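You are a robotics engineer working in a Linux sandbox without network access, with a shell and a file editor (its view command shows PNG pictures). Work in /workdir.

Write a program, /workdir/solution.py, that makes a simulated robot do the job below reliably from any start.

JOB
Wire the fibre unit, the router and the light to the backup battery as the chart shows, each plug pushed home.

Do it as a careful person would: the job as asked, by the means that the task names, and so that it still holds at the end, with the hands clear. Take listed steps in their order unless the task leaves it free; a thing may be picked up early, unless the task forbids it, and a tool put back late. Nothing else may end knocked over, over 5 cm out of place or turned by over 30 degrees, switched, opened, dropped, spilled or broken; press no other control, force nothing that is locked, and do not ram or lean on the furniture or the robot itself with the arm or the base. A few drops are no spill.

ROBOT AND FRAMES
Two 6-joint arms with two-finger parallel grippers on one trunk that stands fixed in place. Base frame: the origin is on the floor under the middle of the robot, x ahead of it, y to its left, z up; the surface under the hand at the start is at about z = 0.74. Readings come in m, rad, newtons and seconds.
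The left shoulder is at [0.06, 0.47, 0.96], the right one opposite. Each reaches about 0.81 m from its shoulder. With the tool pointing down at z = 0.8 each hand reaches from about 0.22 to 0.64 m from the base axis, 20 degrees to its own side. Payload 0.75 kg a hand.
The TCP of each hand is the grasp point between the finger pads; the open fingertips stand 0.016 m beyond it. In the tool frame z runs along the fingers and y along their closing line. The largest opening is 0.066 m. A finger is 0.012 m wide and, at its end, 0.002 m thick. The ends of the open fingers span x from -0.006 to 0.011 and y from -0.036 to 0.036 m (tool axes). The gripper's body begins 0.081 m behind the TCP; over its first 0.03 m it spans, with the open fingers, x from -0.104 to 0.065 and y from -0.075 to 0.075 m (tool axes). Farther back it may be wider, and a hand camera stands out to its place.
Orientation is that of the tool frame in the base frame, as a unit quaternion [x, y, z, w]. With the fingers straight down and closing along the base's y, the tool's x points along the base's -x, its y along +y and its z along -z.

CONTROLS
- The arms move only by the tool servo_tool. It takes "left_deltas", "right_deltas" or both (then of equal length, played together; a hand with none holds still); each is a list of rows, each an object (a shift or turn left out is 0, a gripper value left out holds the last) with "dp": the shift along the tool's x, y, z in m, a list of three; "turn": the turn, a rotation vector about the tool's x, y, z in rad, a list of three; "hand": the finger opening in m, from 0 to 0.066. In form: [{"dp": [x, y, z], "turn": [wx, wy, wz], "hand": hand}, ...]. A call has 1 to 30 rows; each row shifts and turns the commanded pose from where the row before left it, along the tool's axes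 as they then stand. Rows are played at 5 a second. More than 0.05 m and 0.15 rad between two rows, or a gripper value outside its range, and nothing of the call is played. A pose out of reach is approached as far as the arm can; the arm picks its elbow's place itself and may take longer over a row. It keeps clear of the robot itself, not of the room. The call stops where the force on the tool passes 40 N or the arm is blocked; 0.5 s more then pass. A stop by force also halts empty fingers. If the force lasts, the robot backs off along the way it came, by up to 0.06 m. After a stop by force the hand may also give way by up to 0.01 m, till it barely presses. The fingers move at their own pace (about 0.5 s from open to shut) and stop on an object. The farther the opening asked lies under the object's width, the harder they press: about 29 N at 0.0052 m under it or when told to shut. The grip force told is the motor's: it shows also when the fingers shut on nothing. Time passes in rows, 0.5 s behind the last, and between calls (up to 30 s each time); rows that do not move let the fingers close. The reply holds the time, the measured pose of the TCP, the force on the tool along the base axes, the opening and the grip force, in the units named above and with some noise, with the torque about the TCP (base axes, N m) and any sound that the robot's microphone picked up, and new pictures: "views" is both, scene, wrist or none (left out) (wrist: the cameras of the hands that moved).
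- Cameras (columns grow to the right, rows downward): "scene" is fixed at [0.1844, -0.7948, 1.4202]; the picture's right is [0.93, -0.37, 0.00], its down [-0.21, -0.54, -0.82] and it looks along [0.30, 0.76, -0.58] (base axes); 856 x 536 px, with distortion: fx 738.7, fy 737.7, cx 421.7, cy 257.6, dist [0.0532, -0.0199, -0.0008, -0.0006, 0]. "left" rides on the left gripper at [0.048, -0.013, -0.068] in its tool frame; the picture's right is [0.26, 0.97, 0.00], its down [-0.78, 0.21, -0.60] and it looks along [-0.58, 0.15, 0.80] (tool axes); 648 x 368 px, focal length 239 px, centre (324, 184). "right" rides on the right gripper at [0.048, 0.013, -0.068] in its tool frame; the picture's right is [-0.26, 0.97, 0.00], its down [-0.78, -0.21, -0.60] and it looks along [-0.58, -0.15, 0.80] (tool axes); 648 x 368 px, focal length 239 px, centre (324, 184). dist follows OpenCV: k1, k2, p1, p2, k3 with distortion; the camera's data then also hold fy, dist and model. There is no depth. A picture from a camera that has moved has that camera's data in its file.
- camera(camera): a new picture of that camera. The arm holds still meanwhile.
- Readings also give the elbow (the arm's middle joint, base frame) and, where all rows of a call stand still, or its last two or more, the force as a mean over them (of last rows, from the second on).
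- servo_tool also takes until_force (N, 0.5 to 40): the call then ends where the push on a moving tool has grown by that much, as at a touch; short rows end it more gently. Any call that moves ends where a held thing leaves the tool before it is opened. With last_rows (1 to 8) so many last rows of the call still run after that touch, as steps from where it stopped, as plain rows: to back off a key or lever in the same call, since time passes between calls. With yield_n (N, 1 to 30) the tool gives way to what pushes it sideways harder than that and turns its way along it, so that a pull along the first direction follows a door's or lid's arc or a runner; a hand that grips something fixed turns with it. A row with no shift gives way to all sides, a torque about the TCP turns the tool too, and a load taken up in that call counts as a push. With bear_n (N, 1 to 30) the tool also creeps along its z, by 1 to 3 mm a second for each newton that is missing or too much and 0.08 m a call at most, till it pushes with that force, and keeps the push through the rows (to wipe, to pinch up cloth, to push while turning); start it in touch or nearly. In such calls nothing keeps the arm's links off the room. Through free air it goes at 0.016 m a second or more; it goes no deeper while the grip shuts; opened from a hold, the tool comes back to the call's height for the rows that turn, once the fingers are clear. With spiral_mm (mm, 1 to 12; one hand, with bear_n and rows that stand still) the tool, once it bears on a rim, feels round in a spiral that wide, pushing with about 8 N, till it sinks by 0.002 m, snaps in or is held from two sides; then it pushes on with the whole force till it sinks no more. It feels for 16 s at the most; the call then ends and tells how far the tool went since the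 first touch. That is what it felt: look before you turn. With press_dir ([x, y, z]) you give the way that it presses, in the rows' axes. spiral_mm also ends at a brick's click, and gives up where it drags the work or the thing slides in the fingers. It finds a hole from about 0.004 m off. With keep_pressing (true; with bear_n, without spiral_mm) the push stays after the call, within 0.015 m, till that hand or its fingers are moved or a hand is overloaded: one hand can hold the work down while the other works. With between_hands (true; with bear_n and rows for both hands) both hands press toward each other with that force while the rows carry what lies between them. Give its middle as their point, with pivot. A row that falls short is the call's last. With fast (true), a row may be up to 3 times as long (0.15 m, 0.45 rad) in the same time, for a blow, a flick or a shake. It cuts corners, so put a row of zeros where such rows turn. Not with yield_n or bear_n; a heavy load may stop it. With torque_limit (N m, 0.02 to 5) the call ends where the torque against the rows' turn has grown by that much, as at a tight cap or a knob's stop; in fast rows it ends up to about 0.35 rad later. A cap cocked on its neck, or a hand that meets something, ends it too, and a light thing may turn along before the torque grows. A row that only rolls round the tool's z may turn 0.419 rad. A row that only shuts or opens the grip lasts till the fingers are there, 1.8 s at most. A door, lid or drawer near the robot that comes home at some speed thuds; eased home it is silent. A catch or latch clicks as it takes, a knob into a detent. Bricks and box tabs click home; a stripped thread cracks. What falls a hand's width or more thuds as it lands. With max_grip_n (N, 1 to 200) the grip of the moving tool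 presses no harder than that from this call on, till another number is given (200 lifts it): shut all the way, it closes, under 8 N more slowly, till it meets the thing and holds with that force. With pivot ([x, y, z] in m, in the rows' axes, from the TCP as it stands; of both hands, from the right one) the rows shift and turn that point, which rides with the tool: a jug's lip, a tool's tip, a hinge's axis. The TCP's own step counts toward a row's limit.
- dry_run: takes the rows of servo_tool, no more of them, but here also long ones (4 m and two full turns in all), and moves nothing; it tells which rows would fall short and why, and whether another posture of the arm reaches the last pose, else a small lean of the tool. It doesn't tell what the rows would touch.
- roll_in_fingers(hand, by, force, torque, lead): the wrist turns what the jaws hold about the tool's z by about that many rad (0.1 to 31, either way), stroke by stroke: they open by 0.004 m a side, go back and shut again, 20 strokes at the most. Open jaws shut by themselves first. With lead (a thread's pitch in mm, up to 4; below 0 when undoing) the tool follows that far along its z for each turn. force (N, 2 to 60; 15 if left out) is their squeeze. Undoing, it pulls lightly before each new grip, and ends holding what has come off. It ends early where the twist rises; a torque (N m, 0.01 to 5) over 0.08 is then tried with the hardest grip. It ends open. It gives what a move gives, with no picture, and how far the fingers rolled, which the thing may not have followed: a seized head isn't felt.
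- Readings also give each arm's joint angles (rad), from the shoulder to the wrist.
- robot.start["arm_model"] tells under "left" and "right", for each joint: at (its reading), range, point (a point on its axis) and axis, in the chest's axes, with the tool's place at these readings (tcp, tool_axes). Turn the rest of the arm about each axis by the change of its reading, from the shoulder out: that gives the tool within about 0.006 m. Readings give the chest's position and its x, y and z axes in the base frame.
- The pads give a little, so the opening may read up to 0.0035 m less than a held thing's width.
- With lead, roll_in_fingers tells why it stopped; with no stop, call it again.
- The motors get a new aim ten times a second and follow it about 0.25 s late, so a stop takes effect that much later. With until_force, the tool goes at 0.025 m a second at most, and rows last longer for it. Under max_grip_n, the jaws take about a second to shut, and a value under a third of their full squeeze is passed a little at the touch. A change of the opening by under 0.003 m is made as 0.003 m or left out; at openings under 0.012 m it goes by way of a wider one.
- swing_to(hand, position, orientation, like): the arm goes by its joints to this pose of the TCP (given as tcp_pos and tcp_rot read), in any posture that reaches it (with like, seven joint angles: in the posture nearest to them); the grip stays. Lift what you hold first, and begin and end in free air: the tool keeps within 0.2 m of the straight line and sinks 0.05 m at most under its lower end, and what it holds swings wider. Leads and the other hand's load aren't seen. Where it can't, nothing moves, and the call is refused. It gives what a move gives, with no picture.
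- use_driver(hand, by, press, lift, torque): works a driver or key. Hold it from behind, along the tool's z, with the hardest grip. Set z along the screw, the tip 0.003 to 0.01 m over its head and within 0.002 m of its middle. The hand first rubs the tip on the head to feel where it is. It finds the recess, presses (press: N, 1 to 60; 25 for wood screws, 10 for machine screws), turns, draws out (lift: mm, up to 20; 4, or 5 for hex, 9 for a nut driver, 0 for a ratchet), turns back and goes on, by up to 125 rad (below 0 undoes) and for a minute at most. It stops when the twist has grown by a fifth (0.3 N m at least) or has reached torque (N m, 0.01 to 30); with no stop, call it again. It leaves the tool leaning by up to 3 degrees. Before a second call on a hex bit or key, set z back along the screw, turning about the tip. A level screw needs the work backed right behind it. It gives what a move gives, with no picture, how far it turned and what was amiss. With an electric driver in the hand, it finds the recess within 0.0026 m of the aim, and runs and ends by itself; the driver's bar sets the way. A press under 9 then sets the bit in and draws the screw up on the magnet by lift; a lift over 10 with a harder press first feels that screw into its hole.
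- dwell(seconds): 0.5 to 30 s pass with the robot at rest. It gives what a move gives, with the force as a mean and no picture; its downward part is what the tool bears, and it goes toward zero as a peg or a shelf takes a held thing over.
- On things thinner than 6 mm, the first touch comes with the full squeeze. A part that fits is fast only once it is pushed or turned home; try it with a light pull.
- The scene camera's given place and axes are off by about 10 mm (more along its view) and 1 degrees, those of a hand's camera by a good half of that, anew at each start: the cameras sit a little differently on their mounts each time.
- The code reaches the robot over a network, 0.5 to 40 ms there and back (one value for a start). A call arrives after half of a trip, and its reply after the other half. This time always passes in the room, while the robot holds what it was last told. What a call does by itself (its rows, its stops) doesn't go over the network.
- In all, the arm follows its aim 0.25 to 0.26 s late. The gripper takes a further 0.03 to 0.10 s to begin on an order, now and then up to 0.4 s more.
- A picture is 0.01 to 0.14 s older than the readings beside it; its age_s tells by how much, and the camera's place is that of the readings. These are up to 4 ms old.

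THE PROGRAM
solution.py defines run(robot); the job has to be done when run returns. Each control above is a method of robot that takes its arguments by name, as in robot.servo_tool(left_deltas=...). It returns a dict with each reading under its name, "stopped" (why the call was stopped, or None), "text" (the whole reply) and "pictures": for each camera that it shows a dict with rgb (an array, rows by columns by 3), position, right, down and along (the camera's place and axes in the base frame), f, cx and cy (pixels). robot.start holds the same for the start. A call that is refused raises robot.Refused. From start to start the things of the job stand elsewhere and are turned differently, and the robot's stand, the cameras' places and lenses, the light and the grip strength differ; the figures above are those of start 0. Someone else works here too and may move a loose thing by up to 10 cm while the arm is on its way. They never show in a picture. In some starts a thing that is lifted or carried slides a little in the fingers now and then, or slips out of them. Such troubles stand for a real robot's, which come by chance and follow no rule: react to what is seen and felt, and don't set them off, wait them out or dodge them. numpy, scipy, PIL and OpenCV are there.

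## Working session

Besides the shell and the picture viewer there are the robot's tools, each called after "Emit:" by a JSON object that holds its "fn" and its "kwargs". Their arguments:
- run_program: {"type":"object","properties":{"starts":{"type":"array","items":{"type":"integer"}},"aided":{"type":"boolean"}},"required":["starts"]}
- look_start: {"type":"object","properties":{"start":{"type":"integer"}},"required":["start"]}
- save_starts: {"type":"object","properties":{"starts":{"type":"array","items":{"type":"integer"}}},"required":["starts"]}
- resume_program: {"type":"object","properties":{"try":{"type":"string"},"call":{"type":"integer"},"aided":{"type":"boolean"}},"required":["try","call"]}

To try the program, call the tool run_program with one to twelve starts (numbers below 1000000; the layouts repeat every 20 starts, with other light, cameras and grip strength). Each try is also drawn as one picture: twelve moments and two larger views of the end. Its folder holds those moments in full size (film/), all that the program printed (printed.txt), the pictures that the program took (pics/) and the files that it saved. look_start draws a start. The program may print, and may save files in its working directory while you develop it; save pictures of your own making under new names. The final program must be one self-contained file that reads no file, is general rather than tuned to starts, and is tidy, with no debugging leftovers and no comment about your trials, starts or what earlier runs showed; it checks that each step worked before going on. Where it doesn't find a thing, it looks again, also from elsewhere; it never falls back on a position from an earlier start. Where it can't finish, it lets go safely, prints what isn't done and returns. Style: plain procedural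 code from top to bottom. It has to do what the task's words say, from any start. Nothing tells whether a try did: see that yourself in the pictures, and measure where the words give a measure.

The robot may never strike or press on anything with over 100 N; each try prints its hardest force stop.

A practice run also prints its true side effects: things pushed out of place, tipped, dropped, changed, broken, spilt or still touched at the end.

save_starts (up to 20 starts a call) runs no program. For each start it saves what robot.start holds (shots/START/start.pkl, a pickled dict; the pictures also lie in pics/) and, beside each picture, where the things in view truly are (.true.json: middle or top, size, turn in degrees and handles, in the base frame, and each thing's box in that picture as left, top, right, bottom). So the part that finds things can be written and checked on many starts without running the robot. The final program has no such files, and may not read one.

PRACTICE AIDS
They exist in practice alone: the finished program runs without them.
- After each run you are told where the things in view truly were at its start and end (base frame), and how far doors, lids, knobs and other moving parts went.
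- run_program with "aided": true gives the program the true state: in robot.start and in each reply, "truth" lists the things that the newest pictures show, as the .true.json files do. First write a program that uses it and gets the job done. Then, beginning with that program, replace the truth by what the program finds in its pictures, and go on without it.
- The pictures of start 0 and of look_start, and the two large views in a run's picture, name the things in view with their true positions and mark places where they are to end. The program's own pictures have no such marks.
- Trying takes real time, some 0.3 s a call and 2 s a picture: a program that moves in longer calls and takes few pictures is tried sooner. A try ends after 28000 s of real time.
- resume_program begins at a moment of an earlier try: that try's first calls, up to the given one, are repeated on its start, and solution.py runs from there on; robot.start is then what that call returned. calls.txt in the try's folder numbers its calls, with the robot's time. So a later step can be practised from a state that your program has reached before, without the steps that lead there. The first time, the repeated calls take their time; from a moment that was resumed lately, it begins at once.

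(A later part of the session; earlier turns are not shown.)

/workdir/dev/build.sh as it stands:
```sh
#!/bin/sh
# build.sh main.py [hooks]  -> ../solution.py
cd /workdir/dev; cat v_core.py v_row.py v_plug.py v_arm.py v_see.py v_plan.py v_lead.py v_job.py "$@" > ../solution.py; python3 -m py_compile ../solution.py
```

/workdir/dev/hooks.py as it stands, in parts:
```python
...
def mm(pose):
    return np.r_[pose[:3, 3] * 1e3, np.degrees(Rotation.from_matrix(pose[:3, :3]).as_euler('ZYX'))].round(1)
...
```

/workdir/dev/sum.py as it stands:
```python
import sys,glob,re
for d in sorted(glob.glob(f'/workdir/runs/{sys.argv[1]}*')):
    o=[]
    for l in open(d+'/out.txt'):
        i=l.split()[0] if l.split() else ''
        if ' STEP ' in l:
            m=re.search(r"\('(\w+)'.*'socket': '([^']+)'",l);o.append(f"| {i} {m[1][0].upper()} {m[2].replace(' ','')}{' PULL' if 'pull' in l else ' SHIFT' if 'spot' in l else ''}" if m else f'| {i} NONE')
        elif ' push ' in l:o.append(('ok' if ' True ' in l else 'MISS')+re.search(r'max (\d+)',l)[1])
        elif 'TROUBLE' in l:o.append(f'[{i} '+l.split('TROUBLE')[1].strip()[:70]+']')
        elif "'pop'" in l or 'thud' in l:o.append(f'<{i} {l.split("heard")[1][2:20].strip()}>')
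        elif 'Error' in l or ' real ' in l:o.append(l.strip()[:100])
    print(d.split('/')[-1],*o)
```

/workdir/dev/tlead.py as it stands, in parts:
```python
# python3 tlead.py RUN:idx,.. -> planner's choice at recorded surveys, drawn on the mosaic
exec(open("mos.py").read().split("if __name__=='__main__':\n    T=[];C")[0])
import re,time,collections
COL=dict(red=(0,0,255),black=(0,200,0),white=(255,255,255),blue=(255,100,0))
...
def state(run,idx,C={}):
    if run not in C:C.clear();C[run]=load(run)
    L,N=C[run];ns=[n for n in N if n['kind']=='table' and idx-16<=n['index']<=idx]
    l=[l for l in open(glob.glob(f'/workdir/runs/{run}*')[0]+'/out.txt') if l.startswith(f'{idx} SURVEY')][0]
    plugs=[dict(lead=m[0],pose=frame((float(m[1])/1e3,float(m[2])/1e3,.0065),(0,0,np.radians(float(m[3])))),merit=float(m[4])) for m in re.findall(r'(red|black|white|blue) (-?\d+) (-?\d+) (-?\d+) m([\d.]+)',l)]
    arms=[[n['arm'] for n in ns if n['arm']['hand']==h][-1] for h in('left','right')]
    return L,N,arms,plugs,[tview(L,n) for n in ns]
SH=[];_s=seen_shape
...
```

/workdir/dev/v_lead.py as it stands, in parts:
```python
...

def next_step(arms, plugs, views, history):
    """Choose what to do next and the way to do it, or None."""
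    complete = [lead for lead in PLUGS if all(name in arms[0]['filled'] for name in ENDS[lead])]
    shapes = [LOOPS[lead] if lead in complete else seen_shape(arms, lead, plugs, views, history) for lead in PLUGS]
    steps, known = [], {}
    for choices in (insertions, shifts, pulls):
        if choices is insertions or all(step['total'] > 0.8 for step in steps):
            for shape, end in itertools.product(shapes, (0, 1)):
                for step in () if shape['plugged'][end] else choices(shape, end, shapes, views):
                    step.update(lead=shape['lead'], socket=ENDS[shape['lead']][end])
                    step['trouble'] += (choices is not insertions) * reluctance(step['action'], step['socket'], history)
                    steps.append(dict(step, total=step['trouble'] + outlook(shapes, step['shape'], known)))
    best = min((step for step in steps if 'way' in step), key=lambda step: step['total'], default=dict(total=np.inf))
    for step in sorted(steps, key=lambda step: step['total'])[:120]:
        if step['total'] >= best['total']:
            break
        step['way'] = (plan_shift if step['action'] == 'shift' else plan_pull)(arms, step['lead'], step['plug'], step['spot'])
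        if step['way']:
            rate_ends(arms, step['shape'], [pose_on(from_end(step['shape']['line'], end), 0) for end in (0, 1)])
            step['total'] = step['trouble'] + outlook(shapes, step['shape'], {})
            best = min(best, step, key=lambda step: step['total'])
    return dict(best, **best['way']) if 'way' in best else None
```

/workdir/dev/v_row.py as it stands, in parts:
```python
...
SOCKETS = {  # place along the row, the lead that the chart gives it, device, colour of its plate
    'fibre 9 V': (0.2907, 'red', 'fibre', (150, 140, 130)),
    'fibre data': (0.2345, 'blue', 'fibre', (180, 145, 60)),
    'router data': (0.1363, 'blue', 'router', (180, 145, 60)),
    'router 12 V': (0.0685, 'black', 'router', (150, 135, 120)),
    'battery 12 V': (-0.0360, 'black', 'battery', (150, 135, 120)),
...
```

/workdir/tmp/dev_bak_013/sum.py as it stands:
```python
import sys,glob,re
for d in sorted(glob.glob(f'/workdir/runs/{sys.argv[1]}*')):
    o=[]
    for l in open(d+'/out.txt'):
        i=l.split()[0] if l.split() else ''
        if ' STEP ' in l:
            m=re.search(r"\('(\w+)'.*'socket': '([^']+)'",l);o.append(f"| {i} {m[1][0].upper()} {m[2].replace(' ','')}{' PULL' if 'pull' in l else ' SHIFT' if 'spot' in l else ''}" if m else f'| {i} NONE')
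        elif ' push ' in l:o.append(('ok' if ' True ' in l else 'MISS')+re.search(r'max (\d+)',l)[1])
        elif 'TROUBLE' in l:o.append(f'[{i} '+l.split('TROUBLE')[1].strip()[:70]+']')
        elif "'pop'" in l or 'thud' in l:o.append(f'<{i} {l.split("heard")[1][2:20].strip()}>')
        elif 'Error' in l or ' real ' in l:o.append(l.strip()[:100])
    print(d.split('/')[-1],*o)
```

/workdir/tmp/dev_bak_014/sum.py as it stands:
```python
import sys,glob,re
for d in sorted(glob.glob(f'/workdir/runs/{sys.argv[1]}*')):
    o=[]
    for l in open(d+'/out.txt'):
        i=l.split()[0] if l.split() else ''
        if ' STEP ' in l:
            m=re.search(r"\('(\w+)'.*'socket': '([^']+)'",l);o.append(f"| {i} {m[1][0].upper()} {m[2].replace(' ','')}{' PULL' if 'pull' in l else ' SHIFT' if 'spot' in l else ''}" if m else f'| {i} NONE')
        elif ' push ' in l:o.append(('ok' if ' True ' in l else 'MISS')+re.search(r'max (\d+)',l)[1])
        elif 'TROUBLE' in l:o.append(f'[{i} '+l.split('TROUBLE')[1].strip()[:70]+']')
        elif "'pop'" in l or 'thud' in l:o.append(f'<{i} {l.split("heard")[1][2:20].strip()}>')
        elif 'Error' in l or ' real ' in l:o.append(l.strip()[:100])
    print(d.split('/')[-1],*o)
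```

View /workdir/tmp/a.png

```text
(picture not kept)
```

```bash
cd /workdir/dev && ./build.sh hooks.py trace.py && cat > alts.py <<'E'
src=open("tlead.py").read().split("if __name__=='__main__':\n  T=[]")[0];exec(src)
code=open('v_lead.py').read();code=code[code.index('def next_step('):].replace("    return dict(best, **best['way'])","    global STEPS;STEPS=steps\n    return dict(best, **best['way'])");exec(code)
run,idx=sys.argv[1].split(':');L,N,arms,plugs,views=state(run,int(idx))
next_step(arms,plugs,views,[dict(lead=SOCKETS[n][1],socket=n,action='insert',done=True) for n in arms[0]['filled']])
print([(s['lead'],np.round(s['awkward'],1),s['under']) for s in SH]);seen=set()
for s in sorted(STEPS,key=lambda s:s['total']):
    if (s['action'],s['socket']) not in seen:
        seen.add((s['action'],s['socket']));print(s['action'],s['socket'],round(s['trouble'],2),round(s['total'],2),'?' if 'way' not in s else bool(s['way']),mm(s['spot'])[[0,1,3]] if 'spot' in s else '')
E
python3 alts.py 015_start40:43
```

```text
[('red', array([0., 0.]), []), ('black', array([0.7, 0.3]), ['white']), ('white', array([1.5, 0.3]), []), ('blue', array([0., 0.]), [])]
shift battery 12 V 1.51 4.36 True [-170.  -156.   -51.6]
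shift router 12 V 1.3 4.49 ? [-130.   188.5   51.6]
shift battery 5 V 1.81 4.64 ? [-170.   -28.1   51.6]
pull router 12 V 2.0 4.66 ? [-189.2  -85.7 -104.6]
shift light 5 V 1.72 5.09 ? [ -90.  -441.6  -80.2]
shift fibre data 0.93 5.48 ? [-90.  414.5  51.6]
shift router data 1.07 5.62 ? [-210.    16.3  -80.2]
shift battery 9 V 0.81 5.72 ? [-170.  -212.1  -51.6]
pull router data 1.5 6.06 ? [-132.8  202.1  104.9]
shift fibre 9 V 0.92 6.25 ? [-170.   410.7   51.6]
pull battery 5 V 2.55 6.4 ? [ -86.7 -230.6  -97. ]
pull battery 9 V 1.5 6.42 ? [-194.8 -105.6  105.2]
insert fibre data 0.0 6.97 True 
pull fibre data 1.5 7.1 ? [-207.9   96.3  -98.5]
pull light 5 V 1.5 7.46 ? [-102.1   17.5   87.1]
insert light 5 V 0.91 7.57 True 
pull fibre 9 V 1.5 7.87 ? [-168.2  -23.4  -87.2]
insert router data 0.17 8.57 True 
insert router 12 V 1.06 8.7 True 
pull battery 12 V 2.0 9.14 ? [-84.4   3.2  87.2]
insert battery 12 V 1.53 10.35 True 
insert fibre 9 V 0.04 11.76 True 
insert battery 9 V 0.0 12.45 True 
```

Emit:
{"fn": "run_program", "kwargs": {"starts": [60,80,100,73,67,62,71,75,68,65], "aided": true}}

```text
start 60: the program ran to its end; ended at 1073 s after 650 calls; force stops 0; side effects: none; picture: runs/016_start60/film.png
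truly, at the start (base frame, m): blue lead middle [0.396, 0.12, 0.743]; blue plug middle [0.381, 0.257, 0.746], turned 6.0 degrees; blue plug middle [0.411, -0.016, 0.746], turned -174.0 degrees; black lead middle [0.436, -0.028, 0.743]; black plug middle [0.468, 0.114, 0.746], turned -12.0 degrees; black plug middle [0.405, -0.171, 0.746], turned 168.0 degrees; red lead middle [0.337, 0.008, 0.742]; red plug middle [0.289, 0.26, 0.746], turned 11.0 degrees; red plug middle [0.384, -0.243, 0.746], turned -169.0 degrees; white lead middle [0.44, -0.108, 0.744]; white plug middle [0.439, 0.037, 0.747], turned 6.0 degrees; white plug middle [0.427, -0.253, 0.746], turned 173.0 degrees; wiring chart middle [0.77, -0.206, 0.873], turned -80.0 degrees
truly, at the end (base frame, m): blue lead middle [0.417, 0.144, 0.768]; blue plug middle [0.492, 0.197, 0.776], turned -89.0 degrees; blue plug middle [0.492, 0.099, 0.776], turned -90.0 degrees; black lead middle [0.413, -0.022, 0.767]; black plug middle [0.49, 0.031, 0.777], turned -90.0 degrees; black plug middle [0.49, -0.074, 0.776], turned -90.0 degrees; red lead middle [0.407, 0.052, 0.754]; red plug middle [0.49, 0.252, 0.776], turned -87.0 degrees; red plug middle [0.49, -0.13, 0.776], turned -91.0 degrees; white lead middle [0.414, -0.247, 0.765]; white plug middle [0.49, -0.186, 0.776], turned -90.0 degrees; white plug middle [0.49, -0.3, 0.775], turned -90.0 degrees
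All eight plugs are home.

start 80: the program ran to its end; ended at 1015 s after 617 calls; force stops 0; side effects: none; picture: runs/016_start80/film.png
truly, at the start (base frame, m): blue lead middle [0.396, 0.12, 0.743]; blue plug middle [0.381, 0.257, 0.746], turned 6.0 degrees; blue plug middle [0.411, -0.016, 0.746], turned -174.0 degrees; black lead middle [0.436, -0.028, 0.743]; black plug middle [0.468, 0.114, 0.746], turned -12.0 degrees; black plug middle [0.405, -0.171, 0.746], turned 168.0 degrees; red lead middle [0.337, 0.008, 0.742]; red plug middle [0.289, 0.26, 0.746], turned 11.0 degrees; red plug middle [0.384, -0.243, 0.746], turned -169.0 degrees; white lead middle [0.44, -0.108, 0.744]; white plug middle [0.439, 0.037, 0.747], turned 6.0 degrees; white plug middle [0.427, -0.253, 0.746], turned 173.0 degrees
truly, at the end (base frame, m): blue lead middle [0.418, 0.145, 0.769]; blue plug middle [0.492, 0.197, 0.776], turned -90.0 degrees; blue plug middle [0.492, 0.099, 0.776], turned -89.0 degrees; black lead middle [0.413, -0.022, 0.766]; black plug middle [0.491, 0.031, 0.776], turned -90.0 degrees; black plug middle [0.49, -0.074, 0.776], turned -90.0 degrees; red lead middle [0.407, 0.052, 0.754]; red plug middle [0.49, 0.252, 0.776], turned -87.0 degrees; red plug middle [0.49, -0.13, 0.776], turned -91.0 degrees; white lead middle [0.414, -0.246, 0.768]; white plug middle [0.49, -0.185, 0.776], turned -92.0 degrees; white plug middle [0.49, -0.3, 0.776], turned -90.0 degrees
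All eight plugs are home.

start 100: the program ran to its end; ended at 1092 s after 671 calls; force stops 1, the hardest at 40 N; side effects: none; picture: runs/016_start100/film.png
truly, at the start (base frame, m): blue lead middle [0.396, 0.121, 0.743]; blue plug middle [0.38, 0.257, 0.746], turned 6.0 degrees; blue plug middle [0.411, -0.016, 0.746], turned -174.0 degrees; black lead middle [0.436, -0.028, 0.743]; black plug middle [0.468, 0.114, 0.746], turned -12.0 degrees; black plug middle [0.405, -0.171, 0.746], turned 168.0 degrees; red lead middle [0.337, 0.008, 0.742]; red plug middle [0.288, 0.26, 0.746], turned 11.0 degrees; red plug middle [0.385, -0.243, 0.746], turned -169.0 degrees; white lead middle [0.44, -0.108, 0.744]; white plug middle [0.439, 0.037, 0.747], turned 6.0 degrees; white plug middle [0.427, -0.253, 0.746], turned 173.0 degrees
truly, at the end (base frame, m): blue lead middle [0.417, 0.147, 0.768]; blue plug middle [0.492, 0.197, 0.776], turned -90.0 degrees; blue plug middle [0.492, 0.1, 0.776], turned -92.0 degrees; black lead middle [0.413, -0.022, 0.766]; black plug middle [0.491, 0.031, 0.776], turned -90.0 degrees; black plug middle [0.49, -0.074, 0.776], turned -89.0 degrees; red lead middle [0.407, 0.053, 0.754]; red plug middle [0.49, 0.252, 0.776], turned -88.0 degrees; red plug middle [0.49, -0.129, 0.776], turned -91.0 degrees; white lead middle [0.414, -0.246, 0.765]; white plug middle [0.491, -0.186, 0.776], turned -90.0 degrees
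All eight plugs are home.

start 73: the program ran to its end; ended at 773 s after 494 calls; force stops 0; side effects: none; picture: runs/016_start73/film.png
truly, at the start (base frame, m): blue lead middle [0.472, 0.161, 0.743]; blue plug middle [0.448, 0.296, 0.746], turned 8.0 degrees; blue plug middle [0.508, 0.028, 0.746], turned -161.0 degrees; black lead middle [0.432, -0.084, 0.743]; black plug middle [0.444, 0.061, 0.746], turned -5.0 degrees; black plug middle [0.421, -0.23, 0.746], turned 175.0 degrees; red lead middle [0.392, 0.165, 0.742]; red plug middle [0.426, 0.419, 0.746], turned -9.0 degrees; red plug middle [0.361, -0.089, 0.746], turned 173.0 degrees; white lead middle [0.458, -0.228, 0.743]; white plug middle [0.489, -0.085, 0.746], turned -12.0 degrees; white plug middle [0.428, -0.37, 0.746], turned 168.0 degrees
truly, at the end (base frame, m): blue lead middle [0.468, 0.195, 0.769]; blue plug middle [0.542, 0.247, 0.776], turned -90.0 degrees; blue plug middle [0.542, 0.149, 0.776], turned -90.0 degrees; black lead middle [0.463, 0.026, 0.768]; black plug middle [0.541, 0.081, 0.776], turned -90.0 degrees; black plug middle [0.54, -0.024, 0.776], turned -91.0 degrees; red lead middle [0.455, 0.111, 0.755]; red plug middle [0.54, 0.303, 0.776], turned -89.0 degrees; red plug middle [0.54, -0.08, 0.777], turned -91.0 degrees; white lead middle [0.464, -0.196, 0.767]; white plug middle [0.54, -0.136, 0.776], turned -90.0 degrees; white plug middle [0.54, -0.25, 0.776], turned -90.0 degrees
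All eight plugs are home.

start 67: the program ran to its end; ended at 1156 s after 690 calls; force stops 0; side effects: none; picture: runs/016_start67/film.png
truly, at the start (base frame, m): blue lead middle [0.387, 0.198, 0.743]; blue plug middle [0.362, 0.333, 0.746], turned 10.0 degrees; blue plug middle [0.417, 0.064, 0.746], turned -167.0 degrees; black lead middle [0.401, 0.011, 0.743]; black plug middle [0.405, 0.156, 0.747], turned -8.0 degrees; black plug middle [0.406, -0.135, 0.746], turned -179.0 degrees; red lead middle [0.342, -0.073, 0.743]; red plug middle [0.34, 0.183, 0.746], turned -6.0 degrees; red plug middle [0.364, -0.327, 0.746], turned -177.0 degrees; white lead middle [0.348, -0.073, 0.744]; white plug middle [0.366, 0.071, 0.746], turned -9.0 degrees; white plug middle [0.354, -0.216, 0.75], turned -170.0 degrees
truly, at the end (base frame, m): blue lead middle [0.417, 0.196, 0.77]; blue plug middle [0.492, 0.248, 0.776], turned -91.0 degrees; blue plug middle [0.492, 0.149, 0.776], turned -90.0 degrees; black lead middle [0.413, 0.025, 0.767]; black plug middle [0.491, 0.081, 0.776], turned -90.0 degrees; black plug middle [0.49, -0.024, 0.776], turned -91.0 degrees; red lead middle [0.407, 0.108, 0.753]; red plug middle [0.491, 0.303, 0.776], turned -89.0 degrees; white lead middle [0.414, -0.196, 0.766]; white plug middle [0.49, -0.25, 0.776], turned -91.0 degrees
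All eight plugs are home.

start 62: the program ran to its end; ended at 778 s after 488 calls; force stops 0; side effects: none; picture: runs/016_start62/film.png
truly, at the start (base frame, m): blue lead middle [0.456, 0.088, 0.743]; blue plug middle [0.469, 0.225, 0.746], turned -6.0 degrees; blue plug middle [0.453, -0.049, 0.75], turned -177.0 degrees; black lead middle [0.445, -0.085, 0.743]; black plug middle [0.473, 0.058, 0.746], turned -11.0 degrees; black plug middle [0.418, -0.228, 0.746], turned 169.0 degrees; red lead middle [0.408, 0.109, 0.743]; red plug middle [0.376, 0.362, 0.746], turned 8.0 degrees; red plug middle [0.44, -0.145, 0.747], turned -172.0 degrees; white lead middle [0.398, -0.313, 0.743]; white plug middle [0.335, -0.181, 0.746], turned 25.0 degrees; white plug middle [0.46, -0.444, 0.746], turned -155.0 degrees
truly, at the end (base frame, m): blue lead middle [0.418, 0.143, 0.769]; blue plug middle [0.492, 0.197, 0.776], turned -90.0 degrees; blue plug middle [0.492, 0.099, 0.777], turned -89.0 degrees; black lead middle [0.415, -0.025, 0.76]; black plug middle [0.491, 0.031, 0.776], turned -90.0 degrees; black plug middle [0.49, -0.074, 0.776], turned -90.0 degrees; red lead middle [0.404, 0.061, 0.755]; red plug middle [0.49, 0.252, 0.776], turned -88.0 degrees; red plug middle [0.49, -0.13, 0.777], turned -90.0 degrees; white lead middle [0.414, -0.247, 0.767]; white plug middle [0.49, -0.186, 0.776], turned -90.0 degrees; white plug middle [0.49, -0.3, 0.776], turned -89.0 degrees
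All eight plugs are home.

start 71: the program ran to its end; ended at 813 s after 543 calls; force stops 0; side effects: none; picture: runs/016_start71/film.png
truly, at the start (base frame, m): blue lead middle [0.442, 0.199, 0.743]; blue plug middle [0.445, 0.337, 0.746], turned -1.0 degrees; blue plug middle [0.438, 0.062, 0.746], turned 179.0 degrees; black lead middle [0.47, 0.012, 0.743]; black plug middle [0.465, 0.158, 0.746], turned 2.0 degrees; black plug middle [0.475, -0.134, 0.746], turned -178.0 degrees; red lead middle [0.318, 0.011, 0.742]; red plug middle [0.348, 0.265, 0.746], turned -7.0 degrees; red plug middle [0.287, -0.243, 0.746], turned 173.0 degrees; white lead middle [0.44, -0.152, 0.743]; white plug middle [0.48, -0.012, 0.747], turned -17.0 degrees; white plug middle [0.402, -0.292, 0.746], turned 164.0 degrees
truly, at the end (base frame, m): blue lead middle [0.418, 0.195, 0.767]; blue plug middle [0.492, 0.247, 0.776], turned -90.0 degrees; blue plug middle [0.492, 0.149, 0.776], turned -89.0 degrees; black lead middle [0.413, 0.024, 0.768]; black plug middle [0.491, 0.081, 0.777], turned -90.0 degrees; black plug middle [0.491, -0.024, 0.776], turned -90.0 degrees; red lead middle [0.406, 0.111, 0.755]; red plug middle [0.49, 0.303, 0.776], turned -90.0 degrees; red plug middle [0.491, -0.08, 0.776], turned -91.0 degrees; white lead middle [0.414, -0.194, 0.768]; white plug middle [0.49, -0.136, 0.777], turned -91.0 degrees; white plug middle [0.49, -0.25, 0.776], turned -89.0 degrees
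All eight plugs are home.

start 75: the program ran to its end; ended at 762 s after 493 calls; force stops 0; side effects: none; picture: runs/016_start75/film.png
truly, at the start (base frame, m): blue lead middle [0.423, 0.18, 0.743]; blue plug middle [0.419, 0.318, 0.746], turned 1.0 degrees; blue plug middle [0.426, 0.043, 0.746], turned -179.0 degrees; black lead middle [0.48, -0.111, 0.743]; black plug middle [0.475, 0.035, 0.746], turned 1.0 degrees; black plug middle [0.476, -0.257, 0.746], turned 174.0 degrees; red lead middle [0.358, -0.033, 0.742]; red plug middle [0.34, 0.222, 0.746], turned 4.0 degrees; red plug middle [0.377, -0.288, 0.746], turned -176.0 degrees; white lead middle [0.422, -0.28, 0.743]; white plug middle [0.453, -0.138, 0.746], turned -10.0 degrees; white plug middle [0.385, -0.42, 0.746], turned 165.0 degrees
truly, at the end (base frame, m): blue lead middle [0.418, 0.145, 0.768]; blue plug middle [0.492, 0.197, 0.776], turned -90.0 degrees; blue plug middle [0.492, 0.099, 0.776], turned -90.0 degrees; black lead middle [0.413, -0.025, 0.768]; black plug middle [0.491, 0.031, 0.776], turned -90.0 degrees; black plug middle [0.49, -0.074, 0.776], turned -90.0 degrees; red lead middle [0.405, 0.062, 0.755]; red plug middle [0.49, 0.253, 0.776], turned -89.0 degrees; red plug middle [0.49, -0.13, 0.777], turned -91.0 degrees; white lead middle [0.414, -0.246, 0.768]; white plug middle [0.49, -0.186, 0.776], turned -90.0 degrees
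All eight plugs are home.

start 68: the program ran to its end; ended at 778 s after 496 calls; force stops 0; side effects: none; picture: runs/016_start68/film.png
truly, at the start (base frame, m): blue lead middle [0.446, 0.12, 0.743]; blue plug middle [0.438, 0.257, 0.746], turned 4.0 degrees; blue plug middle [0.455, -0.017, 0.746], turned -176.0 degrees; black lead middle [0.403, -0.023, 0.743]; black plug middle [0.387, 0.122, 0.746], turned 6.0 degrees; black plug middle [0.419, -0.168, 0.746], turned -174.0 degrees; red lead middle [0.333, -0.024, 0.743]; red plug middle [0.29, 0.229, 0.746], turned 10.0 degrees; red plug middle [0.38, -0.275, 0.747], turned -165.0 degrees; white lead middle [0.384, -0.209, 0.743]; white plug middle [0.427, -0.07, 0.747], turned -21.0 degrees; white plug middle [0.354, -0.351, 0.746], turned 171.0 degrees
truly, at the end (base frame, m): blue lead middle [0.418, 0.195, 0.769]; blue plug middle [0.492, 0.247, 0.777], turned -90.0 degrees; blue plug middle [0.492, 0.149, 0.776], turned -90.0 degrees; black lead middle [0.413, 0.025, 0.768]; black plug middle [0.49, 0.081, 0.776], turned -91.0 degrees; black plug middle [0.491, -0.024, 0.776], turned -90.0 degrees; red lead middle [0.404, 0.11, 0.754]; red plug middle [0.49, 0.303, 0.776], turned -89.0 degrees; red plug middle [0.491, -0.08, 0.776], turned -91.0 degrees; white lead middle [0.414, -0.196, 0.766]; white plug middle [0.49, -0.136, 0.776], turned -91.0 degrees; white plug middle [0.49, -0.25, 0.776], turned -91.0 degrees
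All eight plugs are home.

start 65: the program ran to its end; ended at 773 s after 496 calls; force stops 0; side effects: none; picture: runs/016_start65/film.png
truly, at the start (base frame, m): blue lead middle [0.494, 0.114, 0.743]; blue plug middle [0.508, 0.25, 0.746], turned -6.0 degrees; blue plug middle [0.48, -0.023, 0.746], turned 174.0 degrees; black lead middle [0.446, 0.026, 0.743]; black plug middle [0.449, 0.171, 0.746], turned -1.0 degrees; black plug middle [0.444, -0.12, 0.75], turned 178.0 degrees; red lead middle [0.415, -0.003, 0.742]; red plug middle [0.352, 0.245, 0.746], turned 14.0 degrees; red plug middle [0.478, -0.25, 0.746], turned -166.0 degrees; white lead middle [0.394, -0.072, 0.743]; white plug middle [0.383, 0.073, 0.746], turned 4.0 degrees; white plug middle [0.405, -0.217, 0.746], turned -176.0 degrees
truly, at the end (base frame, m): blue lead middle [0.468, 0.195, 0.769]; blue plug middle [0.542, 0.247, 0.776], turned -91.0 degrees; blue plug middle [0.542, 0.149, 0.776], turned -90.0 degrees; black lead middle [0.463, 0.024, 0.768]; black plug middle [0.539, 0.081, 0.776], turned -90.0 degrees; black plug middle [0.54, -0.024, 0.776], turned -90.0 degrees; red lead middle [0.455, 0.111, 0.755]; red plug middle [0.54, 0.303, 0.776], turned -90.0 degrees; red plug middle [0.54, -0.08, 0.776], turned -91.0 degrees; white lead middle [0.464, -0.197, 0.766]; white plug middle [0.54, -0.136, 0.776], turned -90.0 degrees; white plug middle [0.54, -0.25, 0.776], turned -89.0 degrees
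All eight plugs are home.
```

```bash
cd /workdir && cp -r dev tmp/dev_bak_016 && python3 dev/sum.py 016 | cut -c1-700; grep -h " push .* False" runs/016_*/out.txt | cut -c1-220
```

```text
016_start100 | 43 R battery12V SHIFT | 76 R light5V SHIFT | 109 R router12V SHIFT | 142 R light5V SHIFT | 175 L routerdata ok26 | 226 R battery12V ok30 | 278 L fibredata SHIFT | 311 L router12V ok27 | 361 L fibredata ok26 | 413 R battery9V ok23 | 463 L fibre9V ok21 | 512 R battery5V PULL | 536 R battery5V ok22 | 585 R light5V ok27 MISS38 671 real 1223 cpu 129
016_start60 | 43 R battery12V SHIFT | 76 R light5V SHIFT | 109 R router12V SHIFT | 142 R light5V SHIFT | 175 L routerdata ok24 | 226 R battery12V ok35 | 280 L fibredata SHIFT | 313 L router12V ok32 | 363 L fibredata ok21 | 413 R battery9V ok23 | 464 L fibre9V ok20 | 513 R battery5V PULL | 537 R battery5V ok26 | 587 R light5V ok26 650 real 1190 cpu 134
016_start62 | 43 R battery9V PULL | 67 L fibredata ok25 | 120 L routerdata ok34 | 173 R light5V ok27 | 224 R battery5V ok28 | 274 L router12V ok25 | 324 R battery12V ok21 | 372 L fibre9V ok32 | 424 R battery9V ok34 488 real 902 cpu 88
016_start65 | 43 L router12V SHIFT | 77 L fibredata ok25 | 127 L routerdata ok24 | 176 L router12V ok32 | 229 R battery12V ok27 | 280 R battery9V ok25 | 331 L fibre9V ok24 | 382 R light5V ok27 | 433 R battery5V ok25 496 real 867 cpu 86
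016_start67 | 43 L router12V SHIFT | 76 L routerdata ok23 | 128 L router12V ok23 | 177 R battery9V SHIFT | 210 R battery12V ok37 | 262 L fibredata ok26 | 315 R battery9V ok21 | 365 R light5V SHIFT | 398 L fibre9V ok30 | 449 R battery5V PULL | 473 R battery5V PULL | 497 R light5V PULL | 521 R battery5V PULL | 545 R light5V SHIFT | 578 R battery5V ok24 | 627 R light5V ok25 690 real 1290 cpu 129
016_start68 | 43 R battery5V SHIFT | 76 L routerdata ok25 | 128 L router12V ok28 | 178 L fibredata ok28 | 230 R battery12V ok27 | 279 L fibre9V ok20 | 330 R battery9V ok31 | 384 R battery5V ok24 | 433 R light5V ok28 496 real 856 cpu 91
016_start71 | 43 L router12V SHIFT | 76 R light5V ok20 | 125 R battery5V MISS31 MISS33 MISS38 ok28 | 226 L routerdata ok28 | 278 L battery12V ok32 | 328 L router12V ok29 | 378 L fibredata ok23 | 430 R battery9V ok27 | 481 L fibre9V ok29 543 real 904 cpu 88
016_start73 | 43 L router12V SHIFT | 77 L fibredata ok28 | 129 L routerdata ok38 | 184 R light5V ok27 | 232 R battery5V ok26 | 280 L router12V ok33 | 332 R battery12V ok28 | 383 L fibre9V ok27 | 433 R battery9V ok36 494 real 824 cpu 81
016_start75 | 43 L router12V SHIFT | 76 L routerdata ok30 | 128 R battery12V ok21 | 178 L router12V ok35 | 231 L fibredata ok23 | 281 L fibre9V ok32 | 332 R battery5V ok26 | 380 R battery9V ok30 | 432 R light5V ok25 493 real 781 cpu 73
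016_start80 | 43 R battery12V SHIFT | 76 R light5V SHIFT | 109 R router12V SHIFT | 142 R light5V SHIFT | 175 L routerdata ok27 | 226 R battery12V ok39 | 279 L router12V ok26 | 330 L fibredata ok24 | 381 R battery9V ok32 | 432 L fibre9V ok26 | 481 R battery5V PULL | 505 R battery5V ok27 | 555 R light5V ok23 617 real 1145 cpu 118
660  push white False 0:-2.1 4:-2.2 8:-2.1 12:-1.2 16:-1.1 20:-0.9 22:-0.7 22:-0.1 26:0.5 28:1.1 30:2.0 30:1.7 26:3.3 26:5.2 26:7.4 26:9.1 0:9.1 max 38 yz [(1.0, 0.8), (1.1, -0.4), (0.2, -1.5)]
153  push white False 0:-9.8 4:-6.8 4:-6.7 8:-6.4 12:-6.4 16:-6.4 0:-6.5 max 31 yz [(1.0, -0.8), (-0.5, 0.1), (-0.1, -0.1)]
168  push white False 0:-8.9 0:-7.0 0:-6.5 4:-6.4 8:-6.4 12:-6.3 16:-6.5 0:-6.6 max 33 yz [(0.1, -1.3), (0.7, -2.3), (0.9, -2.6)]
191  push white False 0:-8.1 0:-6.9 0:-6.6 4:-5.2 4:-4.8 8:-3.9 12:-3.4 16:-2.8 18:-2.6 20:-2.5 22:-2.4 22:-1.8 26:4.5 26:11.2 26:11.3 0:11.2 max 38 yz [(0.2, 1.7), (-0.1, 1.9), (-0.5, 7.4)]
```

```bash
cd /workdir; cat build.sh dev/build.sh 2>/dev/null; wc -l dev/v_*.py
```

```text
#!/bin/sh
# build.sh main.py [hooks]  -> ../solution.py
cd /workdir/dev; cat v_core.py v_row.py v_plug.py v_arm.py v_see.py v_plan.py v_lead.py v_job.py "$@" > ../solution.py; python3 -m py_compile ../solution.py
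  148 dev/v_arm.py
  193 dev/v_core.py
  373 dev/v_job.py
  223 dev/v_lead.py
  119 dev/v_plan.py
   72 dev/v_plug.py
   99 dev/v_row.py
  247 dev/v_see.py
 1474 total
```

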